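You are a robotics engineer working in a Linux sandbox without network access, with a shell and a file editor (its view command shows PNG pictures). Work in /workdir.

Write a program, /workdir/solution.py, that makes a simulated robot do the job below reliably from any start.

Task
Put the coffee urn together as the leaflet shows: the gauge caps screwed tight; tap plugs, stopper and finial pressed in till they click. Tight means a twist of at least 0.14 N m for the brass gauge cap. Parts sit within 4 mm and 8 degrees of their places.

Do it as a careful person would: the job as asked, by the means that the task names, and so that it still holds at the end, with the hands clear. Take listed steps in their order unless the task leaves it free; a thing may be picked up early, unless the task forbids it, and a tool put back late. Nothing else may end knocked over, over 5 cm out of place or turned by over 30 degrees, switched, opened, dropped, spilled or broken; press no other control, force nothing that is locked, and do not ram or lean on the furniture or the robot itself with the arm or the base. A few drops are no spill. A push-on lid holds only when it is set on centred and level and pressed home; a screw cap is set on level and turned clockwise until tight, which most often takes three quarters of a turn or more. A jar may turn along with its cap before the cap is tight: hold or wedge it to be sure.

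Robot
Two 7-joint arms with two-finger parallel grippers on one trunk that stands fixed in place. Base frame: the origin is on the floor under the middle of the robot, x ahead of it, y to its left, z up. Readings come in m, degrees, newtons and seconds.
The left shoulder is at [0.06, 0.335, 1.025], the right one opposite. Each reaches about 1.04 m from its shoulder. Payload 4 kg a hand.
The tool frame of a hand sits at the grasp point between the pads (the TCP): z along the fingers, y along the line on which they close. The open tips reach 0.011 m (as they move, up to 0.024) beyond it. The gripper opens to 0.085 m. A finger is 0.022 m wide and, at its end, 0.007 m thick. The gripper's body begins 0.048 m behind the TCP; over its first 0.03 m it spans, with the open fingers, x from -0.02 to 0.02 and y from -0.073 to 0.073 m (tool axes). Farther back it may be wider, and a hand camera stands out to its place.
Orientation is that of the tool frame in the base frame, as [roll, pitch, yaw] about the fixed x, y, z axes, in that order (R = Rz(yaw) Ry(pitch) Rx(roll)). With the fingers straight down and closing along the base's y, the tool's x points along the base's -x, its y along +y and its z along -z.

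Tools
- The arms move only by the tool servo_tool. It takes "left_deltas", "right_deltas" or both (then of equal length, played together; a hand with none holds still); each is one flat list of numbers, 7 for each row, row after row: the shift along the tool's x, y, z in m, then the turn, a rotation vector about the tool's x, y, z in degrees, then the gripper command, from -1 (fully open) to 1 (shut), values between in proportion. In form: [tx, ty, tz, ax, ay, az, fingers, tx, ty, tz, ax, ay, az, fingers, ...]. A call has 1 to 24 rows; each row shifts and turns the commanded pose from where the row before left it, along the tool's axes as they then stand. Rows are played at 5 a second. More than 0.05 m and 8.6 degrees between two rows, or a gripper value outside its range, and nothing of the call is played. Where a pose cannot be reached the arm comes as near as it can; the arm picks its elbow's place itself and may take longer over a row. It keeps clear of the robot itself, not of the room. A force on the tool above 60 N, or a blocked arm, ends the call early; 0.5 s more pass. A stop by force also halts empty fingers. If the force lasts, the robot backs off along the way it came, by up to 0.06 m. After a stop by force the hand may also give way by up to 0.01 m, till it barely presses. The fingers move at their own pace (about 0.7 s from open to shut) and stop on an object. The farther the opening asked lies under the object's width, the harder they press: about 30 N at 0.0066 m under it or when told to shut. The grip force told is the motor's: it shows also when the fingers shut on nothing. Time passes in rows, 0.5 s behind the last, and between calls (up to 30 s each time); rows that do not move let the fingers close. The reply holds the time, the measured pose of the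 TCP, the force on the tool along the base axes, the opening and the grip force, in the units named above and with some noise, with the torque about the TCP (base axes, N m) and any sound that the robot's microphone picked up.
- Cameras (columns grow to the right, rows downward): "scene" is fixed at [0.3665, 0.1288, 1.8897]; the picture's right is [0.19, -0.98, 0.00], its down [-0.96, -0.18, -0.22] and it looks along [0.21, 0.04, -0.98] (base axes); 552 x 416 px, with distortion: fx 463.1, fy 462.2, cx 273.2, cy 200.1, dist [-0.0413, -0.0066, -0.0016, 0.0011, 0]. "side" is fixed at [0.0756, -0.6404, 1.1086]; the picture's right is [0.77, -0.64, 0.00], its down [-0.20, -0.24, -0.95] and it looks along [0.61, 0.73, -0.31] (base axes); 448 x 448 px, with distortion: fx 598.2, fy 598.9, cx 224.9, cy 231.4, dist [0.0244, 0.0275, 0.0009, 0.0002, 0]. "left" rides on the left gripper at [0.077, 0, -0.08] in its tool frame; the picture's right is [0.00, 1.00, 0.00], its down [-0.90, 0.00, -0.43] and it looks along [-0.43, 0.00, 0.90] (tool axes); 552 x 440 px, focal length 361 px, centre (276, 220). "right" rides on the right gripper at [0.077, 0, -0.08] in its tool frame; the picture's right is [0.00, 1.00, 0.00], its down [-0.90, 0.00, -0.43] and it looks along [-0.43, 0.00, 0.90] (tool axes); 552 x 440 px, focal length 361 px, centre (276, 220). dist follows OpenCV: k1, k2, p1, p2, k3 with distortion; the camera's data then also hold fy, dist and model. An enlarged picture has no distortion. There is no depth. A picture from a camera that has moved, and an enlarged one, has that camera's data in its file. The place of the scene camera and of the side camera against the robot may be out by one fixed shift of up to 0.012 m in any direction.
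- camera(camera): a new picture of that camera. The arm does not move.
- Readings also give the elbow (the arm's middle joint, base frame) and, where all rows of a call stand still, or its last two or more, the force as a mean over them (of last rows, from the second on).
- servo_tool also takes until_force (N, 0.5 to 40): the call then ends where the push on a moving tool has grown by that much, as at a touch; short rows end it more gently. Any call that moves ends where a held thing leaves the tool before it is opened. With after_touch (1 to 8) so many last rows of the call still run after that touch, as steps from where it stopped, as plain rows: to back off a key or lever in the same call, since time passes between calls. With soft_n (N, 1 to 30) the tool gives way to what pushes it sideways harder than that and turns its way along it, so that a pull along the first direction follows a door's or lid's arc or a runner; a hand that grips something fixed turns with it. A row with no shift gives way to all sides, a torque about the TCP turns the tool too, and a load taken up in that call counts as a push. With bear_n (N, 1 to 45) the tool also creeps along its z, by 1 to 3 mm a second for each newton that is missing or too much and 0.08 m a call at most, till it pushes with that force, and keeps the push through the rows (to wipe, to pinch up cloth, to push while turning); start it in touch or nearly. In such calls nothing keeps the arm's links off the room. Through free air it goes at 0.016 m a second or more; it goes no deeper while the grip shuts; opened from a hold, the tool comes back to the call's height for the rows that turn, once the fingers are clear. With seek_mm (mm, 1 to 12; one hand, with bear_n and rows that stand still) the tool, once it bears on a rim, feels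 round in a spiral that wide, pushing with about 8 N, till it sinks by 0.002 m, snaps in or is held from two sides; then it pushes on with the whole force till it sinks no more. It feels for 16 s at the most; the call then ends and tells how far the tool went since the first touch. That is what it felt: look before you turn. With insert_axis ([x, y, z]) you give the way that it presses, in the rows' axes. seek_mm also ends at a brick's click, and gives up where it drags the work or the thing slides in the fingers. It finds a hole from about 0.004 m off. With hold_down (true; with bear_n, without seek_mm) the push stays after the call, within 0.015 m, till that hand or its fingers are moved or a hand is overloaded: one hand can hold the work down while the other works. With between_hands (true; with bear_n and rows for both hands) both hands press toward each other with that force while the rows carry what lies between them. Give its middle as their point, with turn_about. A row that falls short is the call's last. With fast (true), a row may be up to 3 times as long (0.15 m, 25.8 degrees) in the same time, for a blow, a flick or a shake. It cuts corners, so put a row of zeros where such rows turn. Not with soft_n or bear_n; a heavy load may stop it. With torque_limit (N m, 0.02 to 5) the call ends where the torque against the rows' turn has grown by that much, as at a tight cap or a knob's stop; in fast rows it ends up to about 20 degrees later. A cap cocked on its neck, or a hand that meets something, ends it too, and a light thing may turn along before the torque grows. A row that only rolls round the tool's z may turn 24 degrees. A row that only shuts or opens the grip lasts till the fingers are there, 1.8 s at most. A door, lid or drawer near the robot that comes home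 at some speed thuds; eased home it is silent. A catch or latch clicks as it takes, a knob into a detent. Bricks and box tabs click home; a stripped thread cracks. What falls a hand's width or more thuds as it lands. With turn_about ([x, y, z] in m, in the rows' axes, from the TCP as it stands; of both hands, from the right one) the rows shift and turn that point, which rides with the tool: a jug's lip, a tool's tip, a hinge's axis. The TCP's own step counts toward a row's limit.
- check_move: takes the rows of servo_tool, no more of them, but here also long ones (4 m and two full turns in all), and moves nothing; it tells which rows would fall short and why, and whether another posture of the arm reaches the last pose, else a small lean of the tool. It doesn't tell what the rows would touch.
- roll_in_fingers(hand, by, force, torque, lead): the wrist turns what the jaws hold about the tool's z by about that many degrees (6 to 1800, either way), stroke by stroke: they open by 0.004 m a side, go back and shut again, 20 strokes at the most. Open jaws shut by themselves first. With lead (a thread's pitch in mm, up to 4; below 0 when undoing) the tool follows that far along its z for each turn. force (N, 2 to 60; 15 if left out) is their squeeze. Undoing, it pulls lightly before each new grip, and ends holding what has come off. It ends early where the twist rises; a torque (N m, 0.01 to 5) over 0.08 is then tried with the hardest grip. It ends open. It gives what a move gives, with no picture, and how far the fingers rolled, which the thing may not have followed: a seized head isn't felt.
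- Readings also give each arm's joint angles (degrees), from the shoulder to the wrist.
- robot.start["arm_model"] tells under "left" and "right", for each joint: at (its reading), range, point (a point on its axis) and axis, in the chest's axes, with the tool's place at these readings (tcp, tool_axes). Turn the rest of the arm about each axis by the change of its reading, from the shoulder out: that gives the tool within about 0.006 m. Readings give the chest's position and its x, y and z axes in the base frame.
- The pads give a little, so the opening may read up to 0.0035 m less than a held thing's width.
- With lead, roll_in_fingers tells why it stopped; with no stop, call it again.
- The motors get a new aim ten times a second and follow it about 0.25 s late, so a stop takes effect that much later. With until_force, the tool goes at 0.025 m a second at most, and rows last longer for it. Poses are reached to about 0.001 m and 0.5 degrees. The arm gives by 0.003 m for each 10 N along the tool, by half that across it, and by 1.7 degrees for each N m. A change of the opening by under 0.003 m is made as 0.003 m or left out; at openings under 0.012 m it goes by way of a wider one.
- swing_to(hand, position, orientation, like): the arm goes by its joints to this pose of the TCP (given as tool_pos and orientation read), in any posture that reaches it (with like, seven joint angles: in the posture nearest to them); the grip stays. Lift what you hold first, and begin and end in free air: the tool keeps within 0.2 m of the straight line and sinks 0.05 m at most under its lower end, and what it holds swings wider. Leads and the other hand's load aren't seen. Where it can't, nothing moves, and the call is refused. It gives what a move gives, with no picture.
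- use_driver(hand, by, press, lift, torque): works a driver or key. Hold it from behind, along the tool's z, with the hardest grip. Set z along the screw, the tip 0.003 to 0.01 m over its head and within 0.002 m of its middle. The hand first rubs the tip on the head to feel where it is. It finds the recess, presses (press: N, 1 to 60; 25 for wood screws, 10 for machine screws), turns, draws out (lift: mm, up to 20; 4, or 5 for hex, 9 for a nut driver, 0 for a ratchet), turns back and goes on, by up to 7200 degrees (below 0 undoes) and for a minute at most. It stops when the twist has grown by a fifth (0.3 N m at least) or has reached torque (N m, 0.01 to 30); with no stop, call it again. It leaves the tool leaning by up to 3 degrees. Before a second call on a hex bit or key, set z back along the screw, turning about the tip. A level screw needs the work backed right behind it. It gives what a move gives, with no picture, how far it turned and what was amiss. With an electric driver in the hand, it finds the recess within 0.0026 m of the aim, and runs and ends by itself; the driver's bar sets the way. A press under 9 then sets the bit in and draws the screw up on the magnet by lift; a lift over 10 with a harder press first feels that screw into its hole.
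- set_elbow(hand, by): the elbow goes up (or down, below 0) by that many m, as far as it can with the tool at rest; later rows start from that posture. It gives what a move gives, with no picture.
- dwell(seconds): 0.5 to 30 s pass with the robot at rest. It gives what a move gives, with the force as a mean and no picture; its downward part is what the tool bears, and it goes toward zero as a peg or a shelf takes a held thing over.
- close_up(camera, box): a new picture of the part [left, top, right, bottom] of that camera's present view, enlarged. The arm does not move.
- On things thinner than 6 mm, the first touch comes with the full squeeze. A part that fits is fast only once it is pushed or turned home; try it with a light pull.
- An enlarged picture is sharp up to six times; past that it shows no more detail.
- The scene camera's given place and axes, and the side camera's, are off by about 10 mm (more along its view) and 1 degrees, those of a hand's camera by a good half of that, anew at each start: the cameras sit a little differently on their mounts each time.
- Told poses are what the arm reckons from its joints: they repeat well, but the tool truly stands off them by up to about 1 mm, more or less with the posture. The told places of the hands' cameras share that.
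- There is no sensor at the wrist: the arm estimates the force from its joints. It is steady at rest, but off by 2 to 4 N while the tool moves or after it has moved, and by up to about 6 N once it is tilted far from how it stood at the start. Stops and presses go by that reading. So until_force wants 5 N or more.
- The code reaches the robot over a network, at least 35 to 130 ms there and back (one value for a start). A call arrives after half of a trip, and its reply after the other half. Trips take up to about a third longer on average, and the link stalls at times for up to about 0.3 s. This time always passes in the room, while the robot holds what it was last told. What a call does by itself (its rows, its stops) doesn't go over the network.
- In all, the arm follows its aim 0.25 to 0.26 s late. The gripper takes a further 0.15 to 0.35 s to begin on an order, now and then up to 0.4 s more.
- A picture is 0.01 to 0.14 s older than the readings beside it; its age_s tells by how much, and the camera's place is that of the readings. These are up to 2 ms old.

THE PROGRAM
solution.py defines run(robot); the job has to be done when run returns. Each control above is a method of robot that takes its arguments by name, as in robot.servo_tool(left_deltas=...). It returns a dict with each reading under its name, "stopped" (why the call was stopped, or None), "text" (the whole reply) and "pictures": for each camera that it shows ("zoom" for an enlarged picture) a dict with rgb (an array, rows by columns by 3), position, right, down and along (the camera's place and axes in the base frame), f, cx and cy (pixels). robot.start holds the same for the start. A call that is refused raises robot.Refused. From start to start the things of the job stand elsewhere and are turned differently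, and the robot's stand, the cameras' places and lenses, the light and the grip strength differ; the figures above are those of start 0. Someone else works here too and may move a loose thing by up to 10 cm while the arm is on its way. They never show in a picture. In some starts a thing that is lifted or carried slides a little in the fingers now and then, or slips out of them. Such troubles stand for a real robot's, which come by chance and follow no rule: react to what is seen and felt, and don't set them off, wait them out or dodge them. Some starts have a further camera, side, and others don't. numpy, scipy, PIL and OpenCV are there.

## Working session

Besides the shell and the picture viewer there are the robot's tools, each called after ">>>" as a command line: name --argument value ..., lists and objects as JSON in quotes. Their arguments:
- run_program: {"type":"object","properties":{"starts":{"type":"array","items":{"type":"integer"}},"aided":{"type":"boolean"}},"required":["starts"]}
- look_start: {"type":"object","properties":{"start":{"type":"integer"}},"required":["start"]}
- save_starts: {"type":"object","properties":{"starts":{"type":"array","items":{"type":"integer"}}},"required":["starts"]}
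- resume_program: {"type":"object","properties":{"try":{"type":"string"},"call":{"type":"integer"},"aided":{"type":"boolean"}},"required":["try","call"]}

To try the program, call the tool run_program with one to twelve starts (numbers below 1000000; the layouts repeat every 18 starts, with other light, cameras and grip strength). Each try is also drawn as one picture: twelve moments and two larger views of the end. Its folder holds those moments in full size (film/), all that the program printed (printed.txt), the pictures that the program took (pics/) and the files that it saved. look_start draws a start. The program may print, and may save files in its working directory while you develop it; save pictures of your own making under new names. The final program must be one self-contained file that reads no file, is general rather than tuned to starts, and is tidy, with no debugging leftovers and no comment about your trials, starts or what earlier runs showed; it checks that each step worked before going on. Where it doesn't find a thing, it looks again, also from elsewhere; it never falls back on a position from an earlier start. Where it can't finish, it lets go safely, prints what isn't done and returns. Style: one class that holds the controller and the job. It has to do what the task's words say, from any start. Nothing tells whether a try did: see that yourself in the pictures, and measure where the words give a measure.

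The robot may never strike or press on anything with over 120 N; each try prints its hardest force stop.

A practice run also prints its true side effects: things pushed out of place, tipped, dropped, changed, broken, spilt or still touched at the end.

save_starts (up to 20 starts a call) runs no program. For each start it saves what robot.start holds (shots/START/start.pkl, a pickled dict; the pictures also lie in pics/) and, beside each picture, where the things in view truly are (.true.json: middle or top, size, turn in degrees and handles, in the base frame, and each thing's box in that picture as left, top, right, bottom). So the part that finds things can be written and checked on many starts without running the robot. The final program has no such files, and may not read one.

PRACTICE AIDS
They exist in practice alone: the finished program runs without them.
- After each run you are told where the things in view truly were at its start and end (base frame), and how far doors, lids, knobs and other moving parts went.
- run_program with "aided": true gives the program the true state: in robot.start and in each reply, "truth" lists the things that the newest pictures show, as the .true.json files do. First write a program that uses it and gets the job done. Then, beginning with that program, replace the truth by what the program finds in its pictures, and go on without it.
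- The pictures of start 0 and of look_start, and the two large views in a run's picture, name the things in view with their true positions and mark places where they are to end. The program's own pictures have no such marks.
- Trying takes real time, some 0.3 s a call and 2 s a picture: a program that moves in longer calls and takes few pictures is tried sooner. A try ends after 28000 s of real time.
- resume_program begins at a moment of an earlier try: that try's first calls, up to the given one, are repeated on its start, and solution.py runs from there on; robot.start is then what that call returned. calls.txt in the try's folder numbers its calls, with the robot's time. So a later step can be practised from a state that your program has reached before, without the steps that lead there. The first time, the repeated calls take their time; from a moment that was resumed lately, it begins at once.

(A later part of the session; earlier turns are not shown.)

```bash
cd /workdir; cat src/d_robot.py
```

```text
class UrnBuilder:
    """Drives both arms and puts the coffee urn together."""

    def __init__(self, robot):
        self.robot = robot
        self.state = robot.start
        self.fingers = {hand: 85.0 for hand in SIDES}
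        self.mounts = {hand: inverse(self.tool(hand)) @ self.told_camera(robot.start['pictures'][hand])
                       for hand in SIDES}
        self.aims = {hand: None for hand in SIDES}
        self.whites = {}
        self.table = TABLE.z
        self.things = []
        self.last_seen = dict.fromkeys(SHAPES, MIDDLE)
        self.fallen = set()
        self.held = None
        self.clicked = False
        self.awkward = []

    # ------------------------------------------------------------ arms

    def call(self, control, **arguments):
        try:
            reply = getattr(self.robot, control)(**arguments)
        except self.robot.Refused as refusal:
            raise RuntimeError(f'{control} was refused: {refusal}') from refusal
        if 'left_tool_pos' in reply:
            self.state = reply
        self.clicked |= 'snap' in reply['text']
        return reply

    def tool(self, hand):
        axes = Rotation.from_euler('xyz', self.state[f'{hand}_orientation'], degrees=True).as_matrix()
        return pose_of(1000 * np.array(self.state[f'{hand}_tool_pos']), axes)

    def width(self, hand):
        return 1000 * self.state[f'{hand}_width']

    def grips_something(self, hand):
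        """Whether the fingers bear on a thing that keeps them from the opening asked."""
        if self.fingers[hand] == 0:
            return self.width(hand) > 1.2
        return self.state[f'{hand}_gripper_force'] > 1.2

    def origin(self, hand):
        """Where the next rows begin: at the tool, or at its last aim if something holds it back from there."""
        return self.tool(hand) if self.aims[hand] is None else self.aims[hand]

    def rows(self, hand, poses):
        """One row of servo_tool for each pose."""
        rows = []
        for start, end in zip([self.origin(hand), *poses], poses):
            step = inverse(start) @ end
            turn = Rotation.from_matrix(step[:3, :3]).as_rotvec(degrees=True)
            rows.append([*step[:3, 3] / 1000, *turn, np.clip(1 - self.fingers[hand] / 42.5, -1, 1)])
        return np.array(rows)

    def move(self, hand, *goals, step=35.0, **options):
        """Goes straight from goal to goal, with a short rest at each; gives the last reply."""
        poses = []
        for start, goal in zip([self.origin(hand), *goals], goals):
            poses += between(start, goal, step) + [goal]
        rows = self.rows(hand, poses)
        for first in range(0, len(rows), 24):
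            reply = self.call('servo_tool', **{f'{hand}_deltas': rows[first:first + 24].ravel().tolist()}, **options)
            if reply['stopped']:
                break
        held_back = 'until_force' in options and gap_between(self.tool(hand), goals[-1])[0] > 2.2
        self.aims[hand] = goals[-1] if held_back and not reply['stopped'] and 'out of reach' not in reply['text'] else None
        self.trace(hand, goals[-1], reply)  #DEV
        return reply

    def go(self, hand, *goals, **options):
        """A move through free air that has to arrive."""
        reply = self.move(hand, *goals, **options)
        if not reply['stopped'] and gap_between(self.tool(hand), goals[-1])[0] > 3:
            self.call('dwell', seconds=1.0)
            self.aims[hand] = None
        distance, angle = gap_between(self.tool(hand), goals[-1])
        if reply['stopped'] or distance > 6 or angle > 3:
            raise RuntimeError(f'the {hand} hand did not get where it should: {reply["stopped"] or "out of reach"}')

    def ease_off(self, hand):
        """Takes the aim back to the height at which something holds the tool."""
        aim = self.aims[hand]
        if aim is not None:
            self.move(hand, shifted(aim, UP * (self.tool(hand) - aim)[2, 3]), step=8)

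    def feel_for_hole(self, hand):
        """Bears down lightly and feels round in a spiral till the tool sinks."""
        self.aims[hand] = None
        rows = self.rows(hand, [self.tool(hand)] * 2)
        reply = self.call('servo_tool', **{f'{hand}_deltas': rows.ravel().tolist()}, bear_n=9, seek_mm=3,
                          insert_axis=(-UP @ self.tool(hand)[:3, :3]).tolist())
        self.trace(hand, None, reply, 'bear')  #DEV
        return reply

    def set_fingers(self, hand, width):
        self.fingers[hand] = width
        row = self.rows(hand, [self.tool(hand)])[0]
        reply = self.call('servo_tool', **{f'{hand}_deltas': [0.0] * 6 + [float(row[6])]})
        self.trace(hand, None, reply)  #DEV
        return reply

    def swing(self, hand, pose, like=EASY_POSTURE):
        angles = Rotation.from_matrix(pose[:3, :3]).as_euler('xyz', degrees=True)
        self.call('swing_to', hand=hand, position=(pose[:3, 3] / 1000).tolist(), orientation=angles.tolist(), like=like)
        self.aims[hand] = None
        self.trace(hand, pose, self.state, 'swing')  #DEV

    def overhead(self, hand, pose):
        """The pose raised above everything on the table."""
        return self.within_reach(hand, shifted(pose, UP * max(FREE_HEIGHT - pose[2, 3], 0)))

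    def within_reach(self, hand, pose):
        """The pose, drawn in level toward the shoulder as far as the arm's length asks."""
        wrist = apply(pose, (0, 0, -310)) - SHOULDERS[hand]
        room = np.sqrt(max(705 ** 2 - wrist[2] ** 2, 1)) / np.hypot(*wrist[:2])
        return shifted(pose, wrist * (1, 1, 0) * min(room - 1, 0))

    def park(self, hand):
        """Takes the hand out of the way and unwinds its arm."""
        if self.tool(hand)[2, 3] < FREE_HEIGHT - 15:
            self.move(hand, self.overhead(hand, self.tool(hand)))
        self.swing(hand, pose_of((470, 70 + 340 * SIDES[hand], FREE_HEIGHT), hand_axes(0, 25)))

    # ------------------------------------------------------------ keeping clear

    def obstacles(self, *without):
        return [(SHAPES[thing.kind], thing.pose) for thing in self.things
                if not any(thing is other for other in (*without, self.held))]

    def gaps(self, points, poses, obstacles, within):
        """Distances from points that ride with the tool through these poses to each solid near them."""
        points = np.vstack([apply(pose, points) for pose in poses])
        heights = points[:, 2].copy()
        over_table = heights.min() - self.table - 0.5
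        gaps = [within if over_table > 0 else over_table]
        for form, pose in obstacles:
            low = points[heights < apply(pose, form.corners)[:, 2].max() + within]
            gaps += gaps_to(form, apply(inverse(pose), low), within)
        return np.array(gaps)

    def strain(self, hand, poses):
        """A cost for poses near the ends of the arm's reach, turned far from its line, or like some that failed."""
        cost = 0.0
        for pose in poses:
            wrist, tcp = apply(pose, [(0, 0, -310), (0, 0, 0)]) - SHOULDERS[hand]
            span, facing = np.linalg.norm(wrist), np.cross(pose[:3, 1], -UP)
            aside = np.degrees(np.arctan2(np.cross(tcp, facing)[2], tcp[:2] @ facing[:2]))
            if not (275 if self.held else 285) < span < 712 or abs(aside) > 160:
                return np.inf
            cost = max(cost, (aside / 35) ** 2 + max(span - 660, 350 - span, 0) / 12)
        failures = [gap_between(poses[-1], pose) for other, pose in self.awkward if other == hand]
        return cost + 15 * sum(distance < 80 and angle < 20 for distance, angle in failures)

    def relief(self):
        """For each 5 mm square of the floor, the height above which a hand or its load passes safely."""
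        unseen = [skin_of(kind)[:, 2].max() for kind in SURE if self.missing(kind)]
        heights = np.full((400, 400), self.table + max([30.0, *unseen]))
        for thing in self.things:
            if thing is not self.held:
                points = apply(thing.pose, skin_of(thing.kind))
                np.maximum.at(heights, squares(points), points[:, 2])
        return cv2.dilate(heights, cv2.getStructuringElement(cv2.MORPH_ELLIPSE, (9, 9))) + 20

    def way_to(self, hand, goal):
        """Poses that lead to the goal over the things in the way; a load stays as low as they allow."""
        start, points = self.tool(hand), hand_skin(round(max(self.width(hand), self.fingers[hand])))
        stations, relief = [start, *between(start, goal, 30, 12)], self.relief()
        lowest = np.array([pose[2, 3] for pose in stations])
        if self.held:
            points = np.r_[points, apply(self.held.in_hand, skin_of(self.held.kind))]
            lowest[1:-1] = lowest.min()
        for _ in range(2):
            clouds = [apply(pose, points) - UP * pose[2, 3] for pose in stations]
            needs = np.pad([(relief[squares(cloud)] - cloud[:, 2]).max() for cloud in clouds], 1)
            heights = np.max([needs[:-2], needs[1:-1], needs[2:], lowest], axis=0)
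            heights = np.minimum(np.maximum.accumulate(heights), np.maximum.accumulate(heights[::-1])[::-1])
            stations = [self.within_reach(hand, shifted(pose, UP * (height - pose[2, 3])))
                        for pose, height in zip(stations, heights)]
        places = np.array([pose[:3, 3] for pose in (start, *stations, goal)])
        bends = np.linalg.norm(np.diff(places, 2, axis=0), axis=1) > 4
        steps = np.linalg.norm(places[1:-1, None] - places[[0, -1]], axis=2).min(1) > 2
        return list(itertools.compress(stations, bends & steps)) + [goal]

    def travel(self, hand, goal):
        """Brings the hand to the goal, in another posture of the arm if the present one does not get there."""
        other = 'left' if hand == 'right' else 'right'
        if (self.tool(other)[1, 3] - 70) * SIDES[other] < 300 or self.tool(other)[2, 3] < FREE_HEIGHT - 50:
            self.park(other)
        self.awkward.append((hand, goal))
        for attempt in range(3):
            if attempt == 1:
                self.park(hand)
            if attempt == 2:
                self.swing(hand, self.overhead(hand, goal))
            goals = self.way_to(hand, goal)
            if self.can_follow(hand, goals):
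                self.awkward.pop()
                return self.go(hand, *goals)
        raise RuntimeError(f'the {hand} arm cannot reach its goal')

    def can_follow(self, hand, goals):
        reply = self.call('check_move', **{f'{hand}_deltas': self.rows(hand, goals).ravel().tolist()})
        if 'every row' not in reply['text']: self.note('check', reply['text'])  #DEV
        return 'every row is in reach' in reply['text']

    # ------------------------------------------------------------ looking

    @staticmethod
    def told_camera(picture):
        left, _, right = np.linalg.svd(np.array([picture['right'], picture['down'], picture['along']]).T)
        return pose_of(1000 * np.array(picture['position']), left @ right)

    def look(self, hand, box=None):
        """A picture of the hand's camera, or of a box of its view, ready for fitting shapes."""
        if box is None:
            picture = self.call('camera', camera=hand)['pictures'][hand]
        else:
            picture = self.call('close_up', camera=hand, box=box)['pictures']['zoom']
        rgb = np.asarray(picture['rgb'])
        if hand not in self.whites:
            values = rgb.reshape(-1, 3).astype(np.float32)
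            light = values.mean(1)
            plain = (np.ptp(values, axis=1) < 0.3 * light) & (light > np.percentile(light, 40))
            self.whites[hand] = np.median(values[plain], 0)
        view = SimpleNamespace(hand=hand, f=picture['f'], centre=np.array([picture['cx'], picture['cy']]),
                               tool=self.tool(hand), mount=self.mounts[hand], gripper=gripper_shape(self.width(hand))[0],
                               **developed(rgb, self.whites[hand]))
        self.keep(view)  #DEV
        return view

    def look_closer(self, view, points):
        """An enlarged picture of the part of the view in which these points lie."""
        places = pixels(view, np.eye(4), points)
        size = np.array(view.rgb.shape[1::-1])
        half = size / 2 * np.clip(((np.ptp(places, axis=0) + 24) / size).max(), 0.25, 1)
        middle = np.clip((places.min(0) + places.max(0)) / 2, half, size - half)
        return self.look(view.hand, [int(edge) for edge in (*middle - half, *middle + half)])

    def look_from(self, hand, pose):
        self.fingers[hand] = self.fingers[hand] if self.held else 85.0
        self.travel(hand, pose)
        return self.look(hand)

    def stance(self, hand, eye, heading, tilt):
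        """The tool's pose that puts the camera at the eye point."""
        axes = hand_axes(heading, tilt)
        return self.within_reach(hand, pose_of(eye - axes @ self.mounts[hand][:3, 3], axes))

    def viewpoints(self, hand):
        return [self.stance(hand, (x, MIDDLE + y * SIDES[hand], self.table + z), heading * SIDES[hand], tilt)
                for x, y, z, heading, tilt in VIEWPOINTS]

    def overview(self, hand, number=0):
        """A picture of the hand's half of the table; each number is another viewpoint."""
        return self.look_from(hand, self.viewpoints(hand)[number])

    def view_of_urn(self, hand, aside, tilt):
        """A near picture of the urn, from so many degrees off the arm's line to it."""
        middle = apply(self.one_of('urn').pose, (-50, 0, 150))
        heading = np.degrees(np.arctan2(*(middle - SHOULDERS[hand])[1::-1])) + aside * SIDES[hand]
        eye = middle - 270 * hand_axes(heading, tilt) @ self.mounts[hand][:3, 2]
        return self.look_from(hand, self.stance(hand, eye, heading, tilt))

    def calibrate_camera(self, hand):
        """Finds how the camera sits on its mount, first by the fingers, then by the urn seen from three sides."""
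        view = self.overview(hand, 1)
        self.mounts[hand] = view.mount = inverse(find_fingers(view, self.width(hand))) @ view.tool @ view.mount
        if self.one_of('urn') is None:
            self.things.append(SimpleNamespace(kind='urn', seated=True, pose=self.find_urn(view)))
        urn = self.one_of('urn')
        views = [self.view_of_urn(hand, aside, tilt) for aside, tilt in ((-55, 35), (0, 42), (50, 38))]
        for depths in ((-6, -3, 0, 3, 6), (0,)):
            urns = [max((self.settle(view, urn, shifted(urn.pose, UP * depth), 5) for depth in depths),
                        key=lambda fit: fit[1]) for view in views]
            fingers = [(view, find_fingers(view, self.width(hand))) for view in views]
            self.mounts[hand], urn.pose, error = calibrate(views, [fit[0] for fit in urns], fingers)
            self.note('calibrated', hand, [fit[1] for fit in urns], error, urn.pose[:3, 3], yaw_of(urn.pose))  #DEV
            for view in views:
                view.mount = self.mounts[hand]
        self.table = urn.pose[2, 3]
        if error > 1.2:
            raise RuntimeError(f'the {hand} camera does not see the urn clearly')

    def one_of(self, kind):
        return next((thing for thing in self.things if thing.kind == kind), None)

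    def find_urn(self, view):
        """The urn's pose, wherever it stands in the view."""
        anchors = [upright(x, y, self.table, yaw) for x in range(600, 861, 65) for y in range(-85, 306, 65)
                   for yaw in range(-40, 41, 8)]
        urn = self.one_of('urn') or SimpleNamespace(kind='urn')
        fits = [self.settle(view, urn, shifted(pose, UP * depth), 8)
                for _, pose in scan(view, URN, anchors, grid((33, 33, 0), 5), 5)[:4] for depth in (-6, 0, 6)]
        pose, quality = max(fits, key=lambda fit: fit[1])
        self.note('urn', pose[:3, 3], quality)  #DEV
        if quality < 0.3:
            raise RuntimeError('the urn is not to be seen')
        return pose

    def in_front_of(self, view, thing):
        """All that may hide a thing in the view."""
        load = [(SHAPES[self.held.kind], view.tool @ self.held.in_hand)] if self.held else []
        return self.obstacles(thing) + load

    def settle(self, view, thing, pose, reach, pivot=None, by_colour=True):
        """The pose of a thing at rest that lies within reach of a guess, and how well the picture bears it out."""
        bearing, others = pose_of(rotation=pose[:3, :3]), self.in_front_of(view, thing)
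        form = warped(SHAPES[thing.kind], bearing)
        if not by_colour:
            form = altered(form, spots=form.spots[:0])
        if thing.kind == 'urn':
            turn, middle, spreads = 0.4 * reach * (reach > 3), (-50, 0, 170), [2, 2, 1, 0.3, 0.3, 0.5]
        else:
            turn, middle = min(reach * swing_of(thing.kind, pose), 12), middle_of(thing.kind)
            spreads = [2, 2, 0.4, 0, 0, turn]
        pivot = apply(bearing, middle if pivot is None else pivot)
        level = home_in(view, form, pose_of(pose[:3, 3]), (reach, reach, 0), max(reach / 5, 0.8), (0, 0, turn),
                        others, pivot)
        level = refine([view], form, level, spreads, others, pivot)
        quality = likeness(view, form, level, others)
        self.mark(view, SHAPES[thing.kind], level @ bearing, others, quality)  #DEV
        return level @ bearing, quality

    def follow(self, view, thing, reach):
        """A loose thing's pose near where it was, and its likeness; zero if it fits better farther off."""
        pose, quality = self.settle(view, thing, thing.pose, reach)
        if quality < 1.4 * SURE[thing.kind] and thing.kind in (*WIDE, 'rack'):
            for _, far in scan(view, SHAPES[thing.kind], [pose], grid((100, 100, 0), 3), 3, self.obstacles(thing)):
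                if gap_between(far, pose)[0] > 5 and self.settle(view, thing, far, 4)[1] > quality + 0.08:
                    return pose, 0.0
        return pose, quality

    def rack_places(self, kind):
        rack = self.one_of('rack')
        return [rack.pose @ upright(0, y, RACK_FEET[kind]) for y, owner in RACK_HOLES.items() if rack and owner == kind]

    def candidates(self, view, kind):
        """Likely poses of a loose thing that stands upright in its hole or on the table, the best first."""
        form = SHAPES[kind]
        if kind in RACK_FEET:
            shifts, others = grid((1, 1, 0), 1), self.obstacles()
            found = [(tint(view, form, place, shifts, others).max(), place) for place in self.rack_places(kind)]
            return sorted(found, key=lambda item: -item[0])
        tiles = np.array([(x + 30, y + 30, self.table) for x in range(*TABLE.x, 60) for y in range(*TABLE.y, 60)])
        places = pixels(view, np.eye(4), tiles)
        tiles = tiles[((places > -25) & (places < np.add(view.rgb.shape[1::-1], 25))).all(1)]
        step = 4.5 if kind in (*WIDE, 'rack') else 2.5
        anchors = [upright(*tile, yaw) for tile in tiles for yaw in (np.arange(-90, 90, 6.5) if kind in OBLONG else [0])]
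        return scan(view, form, anchors, grid((32, 32, 0), step), step, peaks=2)

    def vacant(self, kind, pose):
        """Whether no known thing stands where a thing with this pose would."""
        points = apply(pose, skin_of(kind))
        others = [thing for thing in self.things if not (thing.kind == 'rack' and kind in RACK_FEET)]
        return all(np.hypot(*(thing.pose - pose)[:2, 3]) > 10
                   and min(gaps_to(SHAPES[thing.kind], apply(inverse(thing.pose), points), 1), default=1) > -1.4
                   for thing in others if thing is not self.held)

    def missing(self, kind):
        return COUNTS[kind] - sum(thing.kind == kind for thing in self.things)

    def take_stock(self, view):
        """Forgets loose things that have left their places, and searches for the missing ones that have not fallen."""
        for thing in [thing for thing in self.things if not thing.seated and thing is not self.held]:
            if share_in_sight(view, SHAPES[thing.kind], thing.pose, self.obstacles(thing)) > 0.5:
                quality = self.follow(view, thing, 2)[1]
                if quality < 0.6 * SURE[thing.kind]:
                    quality = self.follow(self.look_closer(view, apply(thing.pose, skin_of(thing.kind))), thing, 3)[1]
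                if quality < 0.6 * SURE[thing.kind]:
                    self.note('gone', thing.kind, quality)  #DEV
                    self.forget(thing)
        for kind in [kind for kind in SURE if self.missing(kind) and kind not in self.fallen]:
            tried = []
            for score, pose in self.candidates(view, kind):
                if not self.missing(kind) or len(tried) > 5 or score < 0.08:
                    break
                if all(gap_between(pose, other)[0] > 8 for other in tried) and self.vacant(kind, pose):
                    tried.append(pose)
                    self.confirm(view, kind, pose)

    def confirm(self, view, kind, guess):
        """Enters a candidate among the known things if a closer look bears it out."""
        thing, reach = SimpleNamespace(kind=kind, seated=False), 1.6 if kind in RACK_FEET else 4.5
        pose, rough = self.settle(view, thing, guess, reach)
        if rough < 0.6 * SURE[kind] or share_in_sight(view, SHAPES[kind], pose, self.obstacles()) < 0.4:
            return
        close = self.look_closer(view, apply(pose, skin_of(kind)))
        thing.pose, quality = self.settle(close, thing, guess if kind in RACK_FEET else pose, reach)
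        bars = [self.settle(close, SimpleNamespace(kind=rival), pose, reach)[1] + lead
                for rival, lead in RIVALS.get(kind, ())]
        self.note('confirm', kind, thing.pose[:3, 3], rough, quality, bars, self.true(kind, thing.pose))  #DEV
        if quality > max([SURE[kind], *bars]):
            self.things.append(thing)

    def clues(self, view, kind):
        """Points at which the view shows something unknown that may be a part of this kind, the clearest first."""
        colour, radius, eye = FALLEN_SHAPES[kind].colour, radius_of(kind), eye_of(view)
        floor = np.stack(np.meshgrid(np.arange(*TABLE.x, 3.0), np.arange(*TABLE.y, 3.0), self.table), -1)[:, :, 0]
        signs = np.linalg.norm(edge_field(view, 4), axis=2) + 0.2 if colour == 'grey' else colour_mask(view, colour)
        cells = sample(signs, pixels(view, np.eye(4), floor)) > 0.5
        alike = [(form, pose) for form, pose in self.obstacles() if colour in ('grey', 'black', form.colour)
                 or (colour, form.colour) in (('brass', 'wood'), ('green', 'greenish'))]
        cells[cells] = ~screened(floor[cells], eye, [(view.gripper, view.tool), *alike], 3)
        weights, points = cv2.GaussianBlur(cells.astype(np.float32), (0, 0), radius / 6) * cells, []
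        while len(points) < 5 and weights.max() > 0.015:
            spot = floor.reshape(-1, 3)[weights.argmax()]
            weights[np.linalg.norm(floor - spot, axis=2) < radius + 15] = 0
            ray = np.linspace(spot, eye, 120)
            points.append(ray[min(screened(ray, eye, self.obstacles(), 0).sum() + int(min(radius, 25) / 5), 80)])
        return points

    def search_fallen(self, view, kind):
        """Searches for a part that may lie in any way: at the clues, where it seems to stand upright, and at its seat."""
        form, middle, radius = FALLEN_SHAPES[kind], middle_of(kind), radius_of(kind)
        if kind == 'glass' and any(self.search_hole(view, place) for place in self.rack_places(kind)):
            return
        poses = [pose for _, pose in self.candidates(view, kind)[:8] if self.vacant(kind, pose)][:1]
        poses += [shifted(self.one_of(base).pose @ seat, UP * 10) for part, base, seat in LEAFLET if part == kind]
        taken = [apply(thing.pose, middle) for thing in self.things if thing.kind == kind]
        step, reach, leads = search_step(kind), min(radius + 3, 36), []
        for point in [apply(pose, middle) for pose in poses] + self.clues(view, kind):
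            if (all(np.linalg.norm(point - other) > reach * 0.7 + 6 for other in taken)
                    and share_in_sight(view, form, pose_of(point - middle)) > 0.3):
                taken.append(point)
                region = point + grid((1, 1, 1), 1) * (radius + 10)
                close = self.look_closer(view, region)
                anchors = [pose_of(point - rotation @ middle, rotation) for rotation in orientations(kind)]
                guesses = scan(close, form, anchors, grid((reach, reach, 0), step), step)[:40]
                self.note('lead', kind, point, guesses and guesses[0][0], guesses and self.true(kind, guesses[0][1]))  #DEV
                if guesses and guesses[0][0] > 0.1:
                    leads.append(SimpleNamespace(close=close, region=region, guesses=guesses))
        for lead in sorted(leads, key=lambda lead: -lead.guesses[0][0])[:3]:
            if self.examine(view, kind, lead):
                break

    def search_hole(self, view, place):
        """Searches for a glass that has dropped back into a hole of the rack and may lean there."""
        form, others = altered(SHAPES['glass'], colour='green'), self.obstacles()
        if not self.vacant('glass', place) or share_in_sight(view, form, place, others) < 0.4:
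            return False
        close = self.look_closer(view, apply(place, [*circle(104, 35), (0, 0, 0)]))
        anchors = [nudged(place, np.r_[0, 0, 0, turn], UP * 10) for turn in grid((16, 16, 0), 1.5)]
        for score, pose in scan(close, form, anchors, grid((1, 1, 0), 1), 1.5, others)[:1]:
            self.note('hole', score, lean_of(pose), self.true('glass', pose))  #DEV
            if score > 0.09:
                self.things.append(SimpleNamespace(kind='glass', seated=False, pose=pose))
                return True
        return False

    def examine(self, view, kind, lead):
        """Looks at a lead from a second viewpoint; enters the part among the known things if both views bear it out."""
        form, guess = FALLEN_SHAPES[kind], lead.guesses[0][1]

        def worth(stance):
            other = altered(view, tool=stance)
            rays = np.array([eye_of(view), eye_of(other)]) - guess[:3, 3]
            spread = np.linalg.norm(np.cross(*rays)) / np.linalg.norm(rays, axis=1).prod()
            return share_in_sight(other, form, guess, self.obstacles()) * min(spread, 0.4)

        second = self.look_from(view.hand, max(self.viewpoints(view.hand), key=worth))
        views = lead.close, self.look_closer(second, lead.region)
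        pose = fit_freely(views, kind, lead.guesses, self.table)
        qualities = [likeness(each, form, pose, self.obstacles()) for each in views]
        for each, quality in zip(views, qualities): self.mark(each, form, pose, self.obstacles(), quality)  #DEV
        pose = self.brought_to_rest(kind, pose, eye_of(view))
        self.note('examined', kind, apply(pose, middle_of(kind)), lean_of(pose), qualities, self.could_rest(kind, pose), self.true(kind, pose))  #DEV
        sure = min(SURE[kind], SURE_FALLEN)
        found = np.mean(qualities) > sure and min(qualities) > 0.6 * sure and self.could_rest(kind, pose)
        if found:
            self.things.append(SimpleNamespace(kind=kind, seated=False, pose=pose))
        return found

    def brought_to_rest(self, kind, pose, eye):
        """A measured pose, set right where it is near a lean at which the part rests, or near its floor."""
        lean = min((0, *LEANS.get(kind, ())), key=lambda lean: abs(lean - lean_of(pose)))
        if abs(lean - lean_of(pose)) < 1 + np.degrees(1 / radius_of(kind)):
            axis = np.cross(UP, pose[:3, 2]) @ pose[:3, :3]
            turn = axis / (np.linalg.norm(axis) + 1e-9) * (lean - lean_of(pose))
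            pose = nudged(pose, np.r_[0, 0, 0, turn], middle_of(kind))
        holes = [place for place in self.rack_places(kind) if gap_between(place, pose)[0] < 12 and lean_of(pose) < 20]
        height = apply(pose, skin_of(kind))[:, 2].min() - (holes[0][2, 3] if holes else self.table)
        sight = apply(pose, middle_of(kind)) - eye
        if -5 < height < 2.5 or holes and height < 2.5:
            return shifted(pose, -sight / sight[2] * height)
        raised = (shifted(pose, sight / sight[2] * rise) for rise in np.arange(0, 4.1, 0.5))
        return next((each for each in raised if self.gaps(skin_of(kind), [each], self.obstacles(), 1).min() > -0.3), pose)

    def could_rest(self, kind, pose):
        """Whether a part with this pose would touch the table or a known thing, and lie inside of neither."""
        points = apply(pose, skin_of(kind))
        gaps = [points[:, 2].min() - self.table]
        for thing in self.things:
            gap = min(gaps_to(SHAPES[thing.kind], apply(inverse(thing.pose), points), 6), default=6)
            if thing.kind == kind and np.linalg.norm(apply(thing.pose, middle_of(kind)) - apply(pose, middle_of(kind))) < 8:
                return False
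            gaps.append(max(gap, 0) if thing.kind == 'rack' and kind in RACK_FEET and lean_of(pose) < 25 else gap)
        return -5 < min(gaps) < 6

    def carry_along(self, base, pose):
        """Enters a thing's new pose; what sits on the urn goes along with it."""
        change = pose @ inverse(base.pose)
        for thing in [thing for thing in self.things if thing.seated] if base.kind == 'urn' else [base]:
            thing.pose = change @ thing.pose

    def forget(self, thing, fallen=False):
        if fallen:
            self.fallen.add(thing.kind)
        self.last_seen[thing.kind] = thing.pose[1, 3]
        self.things = [other for other in self.things if other is not thing]
```

```bash
cd /workdir; cat src/e_job.py
```

```text
    # ------------------------------------------------------------ planning

    def cheapest(self, hand, part, grip, options, load=False):
        """The best of the options, once reach and room along each way from the part into free air are counted in."""
        for option in options:
            option.cost += self.strain(hand, option.way)
        best, obstacles, least = SimpleNamespace(cost=np.inf), self.obstacles(part), -2.5 if self.held else 0.3
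        for option in sorted(options, key=lambda option: option.cost):
            if option.cost >= best.cost:
                break
            way, opened = option.way, hand_skin(round(option.opening))
            if self.gaps(opened, way[:1], obstacles, 1).min() < least:
                continue
            first, *later = [between(a, b, 12) for a, b in zip(way, way[1:])]
            later = sum(later, []) + [shifted(way[-1], UP * rise) for rise in range(30, 240, 30)]
            gaps = np.r_[self.gaps(hand_skin(round(grip.width)), way[:1], obstacles, 7),
                         self.gaps(opened, way[:1] + first + later, obstacles, 7)]
            if gaps.min() < least:
                continue
            if load:
                carried = [shifted(pose, option.lift) @ inverse(grip.pose) for pose in first * option.slanted + later]
                if self.gaps(skin_of(part.kind), carried, obstacles, 1).min() < -1:
                    continue
            option.cost += (np.maximum(7 - gaps, 0) ** 2).sum() / 6
            best = min(best, option, key=lambda option: option.cost)
        return best

    def plan_pick(self, hand, part, grip):
        """The way from the grasp back into free air, with the opening and the part's pose that go with it."""
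        how, wide, options = HANDLING[part.kind], part.kind in WIDE, []
        for pose in spins(part.kind, part.pose):
            grasp = pose @ grip.pose
            askew = 0 if wide else abs(grasp[2, 1])
            if grasp[2, 2] > -0.4 or askew > 0.35:
                continue
            off, back = how.lift * (pose[:3, 2] if wide else UP), np.cross(grasp[:3, 1], UP)
            retreats = [(0, 0 * back), (3, 35 * back), (4, 70 * back)] + [(9, self.way_out(part.kind))] * (how.slide > 0)
            routes = [(cost, off, off + UP * 15 + retreat, False) for cost, retreat in retreats]
            routes += [(10, -25 * grasp[:3, 2], -length * grasp[:3, 2], True) for length in (60, 110) if not wide]
            for (cost, near, far, slanted), (rank, spare) in itertools.product(routes, enumerate(how.spare)):
                options.append(SimpleNamespace(
                    cost=cost + 2 * rank + 40 * askew, way=[grasp, shifted(grasp, near), shifted(grasp, far)], pose=pose,
                    opening=grip.width + spare, lift=how.lift * UP - off, slanted=slanted))
        return self.cheapest(hand, part, grip, options, load=True)

    def plan_place(self, hand, part, grip, base, seat):
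        """The way from the seat back into free air, with the opening and the seat as turned for this hand."""
        how, options = HANDLING[part.kind], []
        for pose in spins(part.kind, seat):
            home = base.pose @ pose @ grip.pose
            way = [home, shifted(home, UP * (how.entry + 5))]
            way.append(shifted(way[-1], self.way_out(part.kind)))
            if home[2, 2] < 0.2:
                options.append(SimpleNamespace(cost=0, way=way, opening=grip.width + how.spare[-1], seat=pose))
        return self.cheapest(hand, part, grip, options)

    def plan_set_down(self, hand, part, grip):
        """The way up from the roomiest place on the hand's half of the table, with the part as upright as can be."""
        spots = np.array([(x, MIDDLE + y * SIDES[hand]) for x in range(560, 681, 20) for y in range(140, 381, 20)])
        taken = np.vstack([apply(thing.pose, skin_of(thing.kind)[::3]) for thing in self.things if thing is not part])
        room = np.linalg.norm(spots[:, None] - taken[:, :2], axis=2).min(1)
        spot = spots[np.argmax(np.minimum(room, 110) - 0.02 * np.linalg.norm(spots - spots.mean(0), axis=1))]
        options = []
        for (lean, rest), yaw in itertools.product(rests(part.kind), range(0, 360, 20)):
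            down = upright(*spot, self.table, yaw) @ rest @ grip.pose
            next_grasp = pose_of((*spot, self.table + 50), hand_axes(yaw, 90 - lean))
            if down[2, 2] < -0.4:
                cost = lean / 2 + (min(self.strain(hand, [next_grasp]), 40) if 0 < lean < 180 else 0)
                options.append(SimpleNamespace(cost=cost, way=[down, shifted(down, UP * 40)],
                                               opening=grip.width + HANDLING[part.kind].spare[-1]))
        return self.cheapest(hand, part, grip, options)

    def way_out(self, kind):
        """From just over a part's entry to where the way up is free."""
        slide = HANDLING[kind].slide
        return -slide * self.one_of('urn').pose[:3, 0] if slide else UP * 18

    def plan(self, kind, base, seat):
        """Which loose part to take, with which hand and how: for its seat, or else for a better place on the table."""
        for final in (True, False):
            plans = []
            for grip, part, hand in itertools.product(sorted(grips(kind, final), key=lambda grip: grip.cost),
                                                      self.loose(kind), SIDES):
                if grip.cost >= min((plan.cost for plan in plans), default=np.inf) or len(plans) > 11:
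                    break
                if (part.pose[1, 3] - MIDDLE) * SIDES[hand] < -120:
                    continue
                plan = self.plan_pick(hand, part, grip)
                if plan.cost == np.inf:
                    continue
                end = self.plan_place(hand, part, grip, base, seat) if final else self.plan_set_down(hand, part, grip)
                if end.cost < np.inf:
                    cost = grip.cost + plan.cost + end.cost
                    plans.append(altered(plan, cost=cost, hand=hand, part=part, grip=grip, final=final))
            if plans:
                return min(plans, key=lambda plan: plan.cost)
        for part in self.loose(kind):
            self.forget(part)
        raise RuntimeError(f'there is no room to take the {kind}')

    # ------------------------------------------------------------ taking a part

    def loose(self, kind):
        return [thing for thing in self.things if thing.kind == kind and not thing.seated]

    def find(self, kind, attempt):
        """Makes sure that a loose part of this kind is known and still there, looking from more places if need be."""
        side = self.loose(kind)[0].pose[1, 3] if self.loose(kind) else self.last_seen[kind]
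        hands = sorted(SIDES, key=lambda hand: -SIDES[hand] * (side - MIDDLE))
        numbers = np.roll(range(len(VIEWPOINTS)), -(attempt // 2))
        for some in (numbers[:2], numbers[2:]):
            for hand, number in itertools.product(hands, some):
                view = self.overview(hand, number)
                self.take_stock(view)
                if self.missing(kind) and (kind in self.fallen or not self.loose(kind)):
                    self.search_fallen(view, kind)
                if self.loose(kind):
                    return
        raise LookupError(f'the {kind} is nowhere to be seen')

    def pick(self, plan):
        """Takes a part as planned, after a last look at where it is."""
        hand, part, grip = plan.hand, plan.part, plan.grip
        self.note('pick', part.kind, hand, plan.cost, plan.opening, yaw_of(plan.pose), lean_of(grip.pose))  #DEV
        if lean_of(part.pose) > 10 or not plan.final: self.note('!', 'lean', lean_of(part.pose), 'final', plan.final, 'w', grip.width, 'world', 180 - lean_of(plan.way[0]))  #DEV
        self.fingers[hand] = plan.opening
        self.travel(hand, plan.way[-1])
        view = self.look(hand)
        pose, quality = self.follow(view, part, 5)
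        self.note('before', pose[:3, 3] - part.pose[:3, 3], quality, self.true(part.kind, pose))  #DEV
        if quality < 0.6 * SURE[part.kind]:
            part.pose, quality = self.follow(view, part, 16)
            if quality < 1.3 * SURE[part.kind]:
                self.forget(part)
            raise RuntimeError(f'the {part.kind} is not where it was')
        if part.kind == 'cap':
            reverse, rival = self.settle(view, part, flipped('cap', pose), 2)
            if rival > quality + 0.08:
                part.pose = reverse
                raise RuntimeError('the cap lies the other way round')
        way, part.pose = [pose @ inverse(part.pose) @ step for step in plan.way], pose
        self.go(hand, way[1], step=15)
        self.move(hand, way[0], step=10, until_force=8)
        grasp = self.tool(hand)
        if gap_between(grasp, way[0])[0] < 3:
            self.set_fingers(hand, grip.squeeze)
        if not (self.grips_something(hand) and (grip.squeeze or abs(self.width(hand) - grip.width + 0.3) < 2.2)):
            self.set_fingers(hand, plan.opening)
            self.move(hand, *way[1:], step=12)
            self.awkward.append((hand, way[-1]))
            self.forget(part, fallen=True)
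            raise RuntimeError(f'the fingers did not get round the {part.kind}')
        part.in_hand = inverse(grasp) @ way[0] @ inverse(grip.pose)
        part.in_hand[1, 3] = inverse(grip.pose)[1, 3]
        part.hand, part.grip, part.final, self.held = hand, grip, plan.final, part
        lifted = [shifted(step, plan.lift) for step in way[1:]]
        if self.move(hand, *lifted, step=12)['stopped']:
            self.move(hand, lifted[-1], step=12, until_force=10)
        self.check_grip(self.look(hand))

    def check_grip(self, view):
        """Makes sure that the part is still in the fingers, and measures how it sits there."""
        part = self.held
        form, known = SHAPES[part.kind], view.tool @ part.in_hand
        if not self.grips_something(part.hand):
            part.pose, self.held = known, None
            self.forget(part, fallen=True)
            raise RuntimeError(f'the {part.kind} has slipped out of the fingers')
        if part.grip.squeeze:
            form = warped(form, np.diag([1, self.width(part.hand) / part.grip.width, 1, 1]))
        if part.final:
            pose, quality = fit_in_fingers(view, form, known, self.obstacles(), part.kind in WIDE)
            self.mark(view, SHAPES[part.kind], pose, self.obstacles(), quality)  #DEV
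            self.note('grip', quality, self.true(part.kind, pose))  #DEV
            if gap_between(known, pose)[0] > 2: self.note('slid', (inverse(known) @ pose)[:3, 3], gap_between(known, pose)[1])  #DEV
            if quality > 0.3:
                part.in_hand = inverse(view.tool) @ pose

    def set_down(self):
        """Sets the held part down on the table, to be searched for and taken anew."""
        part, hand = self.held, self.held.hand
        plan = self.plan_set_down(hand, part, altered(part.grip, pose=inverse(part.in_hand)))
        if plan.cost == np.inf:
            raise RuntimeError(f'there is no room to set the {part.kind} down')
        down, above = plan.way
        self.travel(hand, above)
        self.awkward.append((hand, above))
        self.move(hand, shifted(down, UP * 12), shifted(down, -UP), step=8, until_force=6)
        self.ease_off(hand)
        self.set_fingers(hand, plan.opening)
        part.pose, self.held = down @ part.in_hand, None
        self.note('!', 'set down', lean_of(part.pose), 180 - lean_of(down), self.true(part.kind, part.pose))  #DEV
        self.forget(part, fallen=True)
        self.move(hand, above, step=12)

    # ------------------------------------------------------------ putting it in

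    def check_base(self, view, base, seat):
        """Measures anew the thing that a part goes on; what sits on the urn goes along with it."""
        if share_in_sight(view, SHAPES[base.kind], base.pose, self.in_front_of(view, base)) < 0.22:
            return
        pose, quality = self.settle(view, base, base.pose, 3, seat[:3, 3], by_colour=False)
        self.note('base', base.kind, apply(pose, seat[:3, 3]) - apply(base.pose, seat[:3, 3]), yaw_of(pose), quality)  #DEV
        if quality < 0.38:
            if base.kind != 'urn':
                self.forget(base, fallen=True)
            raise RuntimeError(f'the {base.kind} is not to be seen where it was')
        self.carry_along(base, pose)

    def place(self, base, seat):
        """Brings the held part into its seat on the base and lets it go."""
        part, hand, how = self.held, self.held.hand, HANDLING[self.held.kind]
        plan = self.plan_place(hand, part, altered(part.grip, pose=inverse(part.in_hand)), base, seat)
        if plan.cost == np.inf:
            part.final = False
            raise RuntimeError(f'there is no room to put the {part.kind} in as it is held')

        def above(height, aside=(0, 0, 0)):
            home = base.pose @ plan.seat
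            home = upright(*home[:3, 3] - how.short * base.pose[:3, 0], yaw_of(home))
            return shifted(home, UP * height + aside) @ inverse(part.in_hand)

        def look():
            view = self.look(hand)
            self.check_grip(view)
            self.check_base(view, base, plan.seat)

        self.note('place', plan.cost, yaw_of(plan.seat))  #DEV
        self.travel(hand, plan.way[-1])
        look()
        outside = self.way_out(part.kind) * (how.slide > 0)
        try:
            if how.slide:
                self.go(hand, above(how.entry + 6, outside), step=10)
            for aside in TRIES_ASIDE:
                self.go(hand, above(how.entry + 6, aside + 0.6 * outside), step=10, until_force=10)
                look()
                self.go(hand, above(how.entry + 4, aside), step=10, until_force=10)
                if (self.slip_on if how.squeeze else self.insert)(part, above(0, aside)):
                    break
                self.move(hand, above(how.entry + 6, aside), step=10, until_force=10)
                self.aims[hand] = None
            else:
                part.final = False
                raise RuntimeError(f'the {part.kind} does not go into its seat')
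            if how.short:
                self.move(hand, shifted(self.tool(hand), (how.short + 1.5) * base.pose[:3, 0]), step=2, until_force=6)
            self.set_fingers(hand, plan.opening)
            if how.squeeze and self.sticks(part, above(0)):
                part.final = False
                raise RuntimeError(f'the {part.kind} got stuck on the end of the glass')
        except RuntimeError:
            self.leave(hand, part.kind, above(how.entry + 6)[2, 3] - self.tool(hand)[2, 3])
            raise
        part.pose, part.seated, self.held = base.pose @ plan.seat, True, None
        self.leave(hand, part.kind)

    def slip_on(self, seal, home):
        """Lets the squeezed seal round out on the end of the glass and slides it down from there."""
        how = HANDLING[seal.kind]
        self.move(seal.hand, shifted(home, UP * (how.entry + 0.5)), step=2)
        self.set_fingers(seal.hand, how.width - 2.2)
        self.move(seal.hand, shifted(home, UP * 0.5), step=1.5, until_force=25)
        self.ease_off(seal.hand)
        self.note('height', 0.0, self.true(seal.kind, self.tool(seal.hand) @ seal.in_hand))  #DEV
        return True

    def sticks(self, seal, home):
        """Feels whether a seal that was let go has stayed above its seat; if so, draws it off the glass."""
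        hand, how = seal.hand, HANDLING[seal.kind]
        opening = self.fingers[hand]
        self.move(hand, shifted(home, UP * 10), step=4)
        self.set_fingers(hand, 14.5)
        stuck = self.grips_something(hand) and self.width(hand) > 14
        self.note('!' if stuck else 'free', self.width(hand), self.true(seal.kind, home @ seal.in_hand))  #DEV
        self.set_fingers(hand, opening)
        if stuck:
            self.move(hand, shifted(home, UP * 5.5), step=4, until_force=8)
            self.set_fingers(hand, 15.5)
            self.move(hand, shifted(home, UP * (how.entry + 4)), step=5)
            self.set_fingers(hand, how.squeeze - 1)
        return stuck

    def insert(self, part, home):
        """Lowers the tool from just over the part's guides to its home pose; tells whether the part went in."""
        hand, how = part.hand, HANDLING[part.kind]

        def height():
            return self.tool(hand)[2, 3] - home[2, 3]

        self.clicked = False
        for _ in range(3):
            levels = [level for level in (how.entry - 8, 17) if 2 < level < min(how.entry, height()) - 5]
            for level in levels + [-1.5]:
                if self.move(hand, shifted(home, UP * level), step=8, until_force=8)['stopped']:
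                    break
            self.note('height', height(), self.true(part.kind, self.tool(hand) @ part.in_hand))  #DEV
            before = height()
            if before < (7 if how.clicks else 3) or self.clicked or how.slide or part.kind == 'glass' and before > 85:
                break
            self.feel_for_hole(hand)
            if height() > before - 1.5:
                break
            home[:2, 3] = self.tool(hand)[:2, 3]
        # A part that has slid down or sagged in the fingers arrives early.
        arrived = height() < (3.5 if part.kind in WIDE and part.kind != 'tray' else min(how.entry - 1, 12))
        for force in (22, 36):
            if arrived and how.clicks and not self.clicked:
                self.move(hand, shifted(home, -UP * 28), step=4, until_force=force)
        self.ease_off(hand)
        return self.clicked if how.clicks else arrived

    def leave(self, hand, kind, lift=24):
        """Draws the hand back from a part's seat."""
        lifted = shifted(self.tool(hand), UP * lift)
        self.move(hand, lifted, self.within_reach(hand, shifted(lifted, self.way_out(kind))), step=12)

    def inspect(self, hand, part):
        """The pose of a part near its seat as measured from two viewpoints, and how well they bear it out."""
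        first = self.look(hand)
        pose, quality = self.settle(first, part, part.pose, 3)
        raised = shifted(self.tool(hand), UP * 15)
        self.move(hand, raised, shifted(raised, 110 * np.cross(raised[:3, 1], UP)))
        second = self.look(hand)
        pose, support = triangulate(first, second, SHAPES[part.kind], pose, np.arange(-3, 13), self.obstacles(part))
        self.mark(second, SHAPES[part.kind], pose, self.obstacles(part), support)  #DEV
        self.note('seated', part.kind, pose[:3, 3] - part.pose[:3, 3], quality, support, self.true(part.kind, pose, True))  #DEV
        return pose, min(quality, support)

    def check_seat(self, part):
        """Makes sure that a part that was let go sits as it should; if not, it counts as loose again."""
        if part.kind == 'grid':
            view, tray = self.look(part.hand), self.one_of('tray')
            sits = grid_sits(view, tray.pose, part.pose, self.obstacles(part, tray))
        elif part.kind == 'tray':
            view, urn = self.view_of_urn(part.hand, 15, 40), self.one_of('urn')
            self.check_base(view, urn, inverse(urn.pose) @ part.pose)
            pose, quality = self.settle(view, part, part.pose, 10)
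            distance, angle = gap_between(pose, part.pose)
            self.note('seated', part.kind, (inverse(urn.pose) @ pose)[:3, 3], quality, self.true(part.kind, pose, True))  #DEV
            part.pose, sits = pose, quality > SURE['tray'] and distance < 3.3 and angle < 4
        else:
            pose, quality = self.inspect(part.hand, part)
            part.pose[:2, 3], sits = pose[:2, 3], quality > 0.15
        if not sits:
            self.forget(part, fallen=True)
            raise RuntimeError(f'the {part.kind} does not sit as it should')

    def roll(self, hand, degrees):
        """Turns a cap on its thread; gives the degrees rolled and whether the twist rose to the torque."""
        reply = self.call('roll_in_fingers', hand=hand, by=degrees, force=20, torque=CAP_TORQUE,
                          lead=np.sign(degrees) * CAP_PITCH)
        self.aims[hand] = None
        self.trace(hand, None, reply)  #DEV
        rolled = re.search(r'fingers rolled: -?([\d.]+)', reply['text'])
        return np.sign(degrees) * float(rolled[1] if rolled else 0), 'rose to the torque' in reply['text']

    def tighten(self, cap, attempt):
        """Screws a cap that rests on its neck down until the twist rises."""
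        urn = self.one_of('urn')
        seat = min((upright(*at, 204 + tip_of(28)) for at in GAUGES),
                   key=lambda seat: gap_between(urn.pose @ seat, cap.pose)[0])

        def above(height):
            return pose_of(apply(urn.pose @ seat, UP * height), hand_axes(0, 0))

        hand = min(SIDES, key=lambda hand: self.strain(hand, [above(40)]))
        if attempt:
            self.check_urn(hand)
        self.fingers[hand] = 40
        self.travel(hand, above(40))
        self.check_base(self.look(hand), urn, inverse(urn.pose) @ cap.pose)
        try:
            self.go(hand, above(20), step=15)
            self.go(hand, above(0), step=10, until_force=8)
            for _ in range(3):
                rolled, tight = self.roll(hand, 1500)
                cap.rolled += rolled
                if tight:
                    break
            if tight and cap.rolled < CAP_LEAST_TURN:
                self.roll(hand, -cap.rolled - 60)
                cap.rolled = 0
                raise RuntimeError('the cap sits cocked on its thread')
            if not tight:
                raise RuntimeError('the cap does not get tight')
        finally:
            self.set_fingers(hand, 42)
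            self.leave(hand, 'cap')
        cap.pose = shifted(cap.pose, -UP * CAP_TRAVEL)

    # ------------------------------------------------------------ the job

    def check_urn(self, hand):
        """Looks whether the urn still stands where it did, and finds it anew if not."""
        urn, view = self.one_of('urn'), self.overview(hand, 1)
        if self.settle(view, urn, urn.pose, 2)[1] < 0.4:
            self.carry_along(urn, self.find_urn(view))

    def put_in(self, kind, base_kind, seat, attempt):
        """One attempt at a step of the leaflet, going on from wherever the last one ended."""
        if self.missing(base_kind) or self.loose(base_kind):
            if self.held:
                self.set_down()
            self.persist(8, self.put_in, *next(step for step in LEAFLET if step[0] == base_kind))
        base = self.one_of(base_kind)
        if self.held is None:
            self.find(kind, attempt)
            plan = self.plan(kind, base, seat)
            if kind == 'tray':  # The camera faces away from the urn while the tray goes in.
                self.check_base(self.view_of_urn(plan.hand, 15, 40), base, seat)
            self.pick(plan)
        else:
            self.check_grip(self.look(self.held.hand))
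            if self.held.final:
                self.check_urn(self.held.hand)
        part = self.held
        if not part.final:
            self.set_down()
            raise RuntimeError(f'the {kind} has to be taken anew')
        self.place(base, seat)
        self.check_seat(part)
        return part

    def persist(self, attempts, step, *arguments):
        """Does a step, and tries again where it fails."""
        for attempt in range(attempts):
            try:
                return step(*arguments, attempt)
            except RuntimeError as trouble:
                if attempt == attempts - 1:
                    raise
                print(f'Trying again: {trouble}.')

    def prepare(self, hand, attempt):
        self.park(hand)
        self.calibrate_camera(hand)
        self.take_stock(self.overview(hand))

    def assemble(self, steps):
        """Works through the steps, striking off each one that is done."""
        self.park('right')
        for hand in SIDES:
            self.persist(3, self.prepare, hand)
        for hand, number in itertools.product(reversed(SIDES), (2, 1)):
            if any(self.missing(kind) for kind in SURE):
                self.take_stock(self.overview(hand, number))
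        while steps:
            self.awkward = []
            part = self.persist(16, self.put_in, *steps[0])
            if part.kind == 'cap':
                part.rolled = 0
                self.persist(3, self.tighten, part)
            steps.pop(0)

    def withdraw(self, hand, attempt):
        """Sets down what the hand still holds and takes it clear."""
        if self.held and self.held.hand == hand and self.grips_something(hand):
            self.set_down()
        self.park(hand)

    def build(self):
        steps = list(LEAFLET)
        try:
            self.assemble(steps)
            print('The coffee urn is put together.')
        except Exception as trouble:
            if not isinstance(trouble, (RuntimeError, LookupError)) or isinstance(trouble, (KeyError, IndexError)): print(traceback.format_exc())  #DEV
            print(f'Stopped: {trouble}. Not done: {", ".join(kind for kind, _, _ in steps)}.')
        for hand in SIDES:
            try:
                self.persist(3, self.withdraw, hand)
            except RuntimeError as trouble:
                print(f'The {hand} hand is not clear: {trouble}.')


def run(robot):
    UrnBuilder(robot).build()
```

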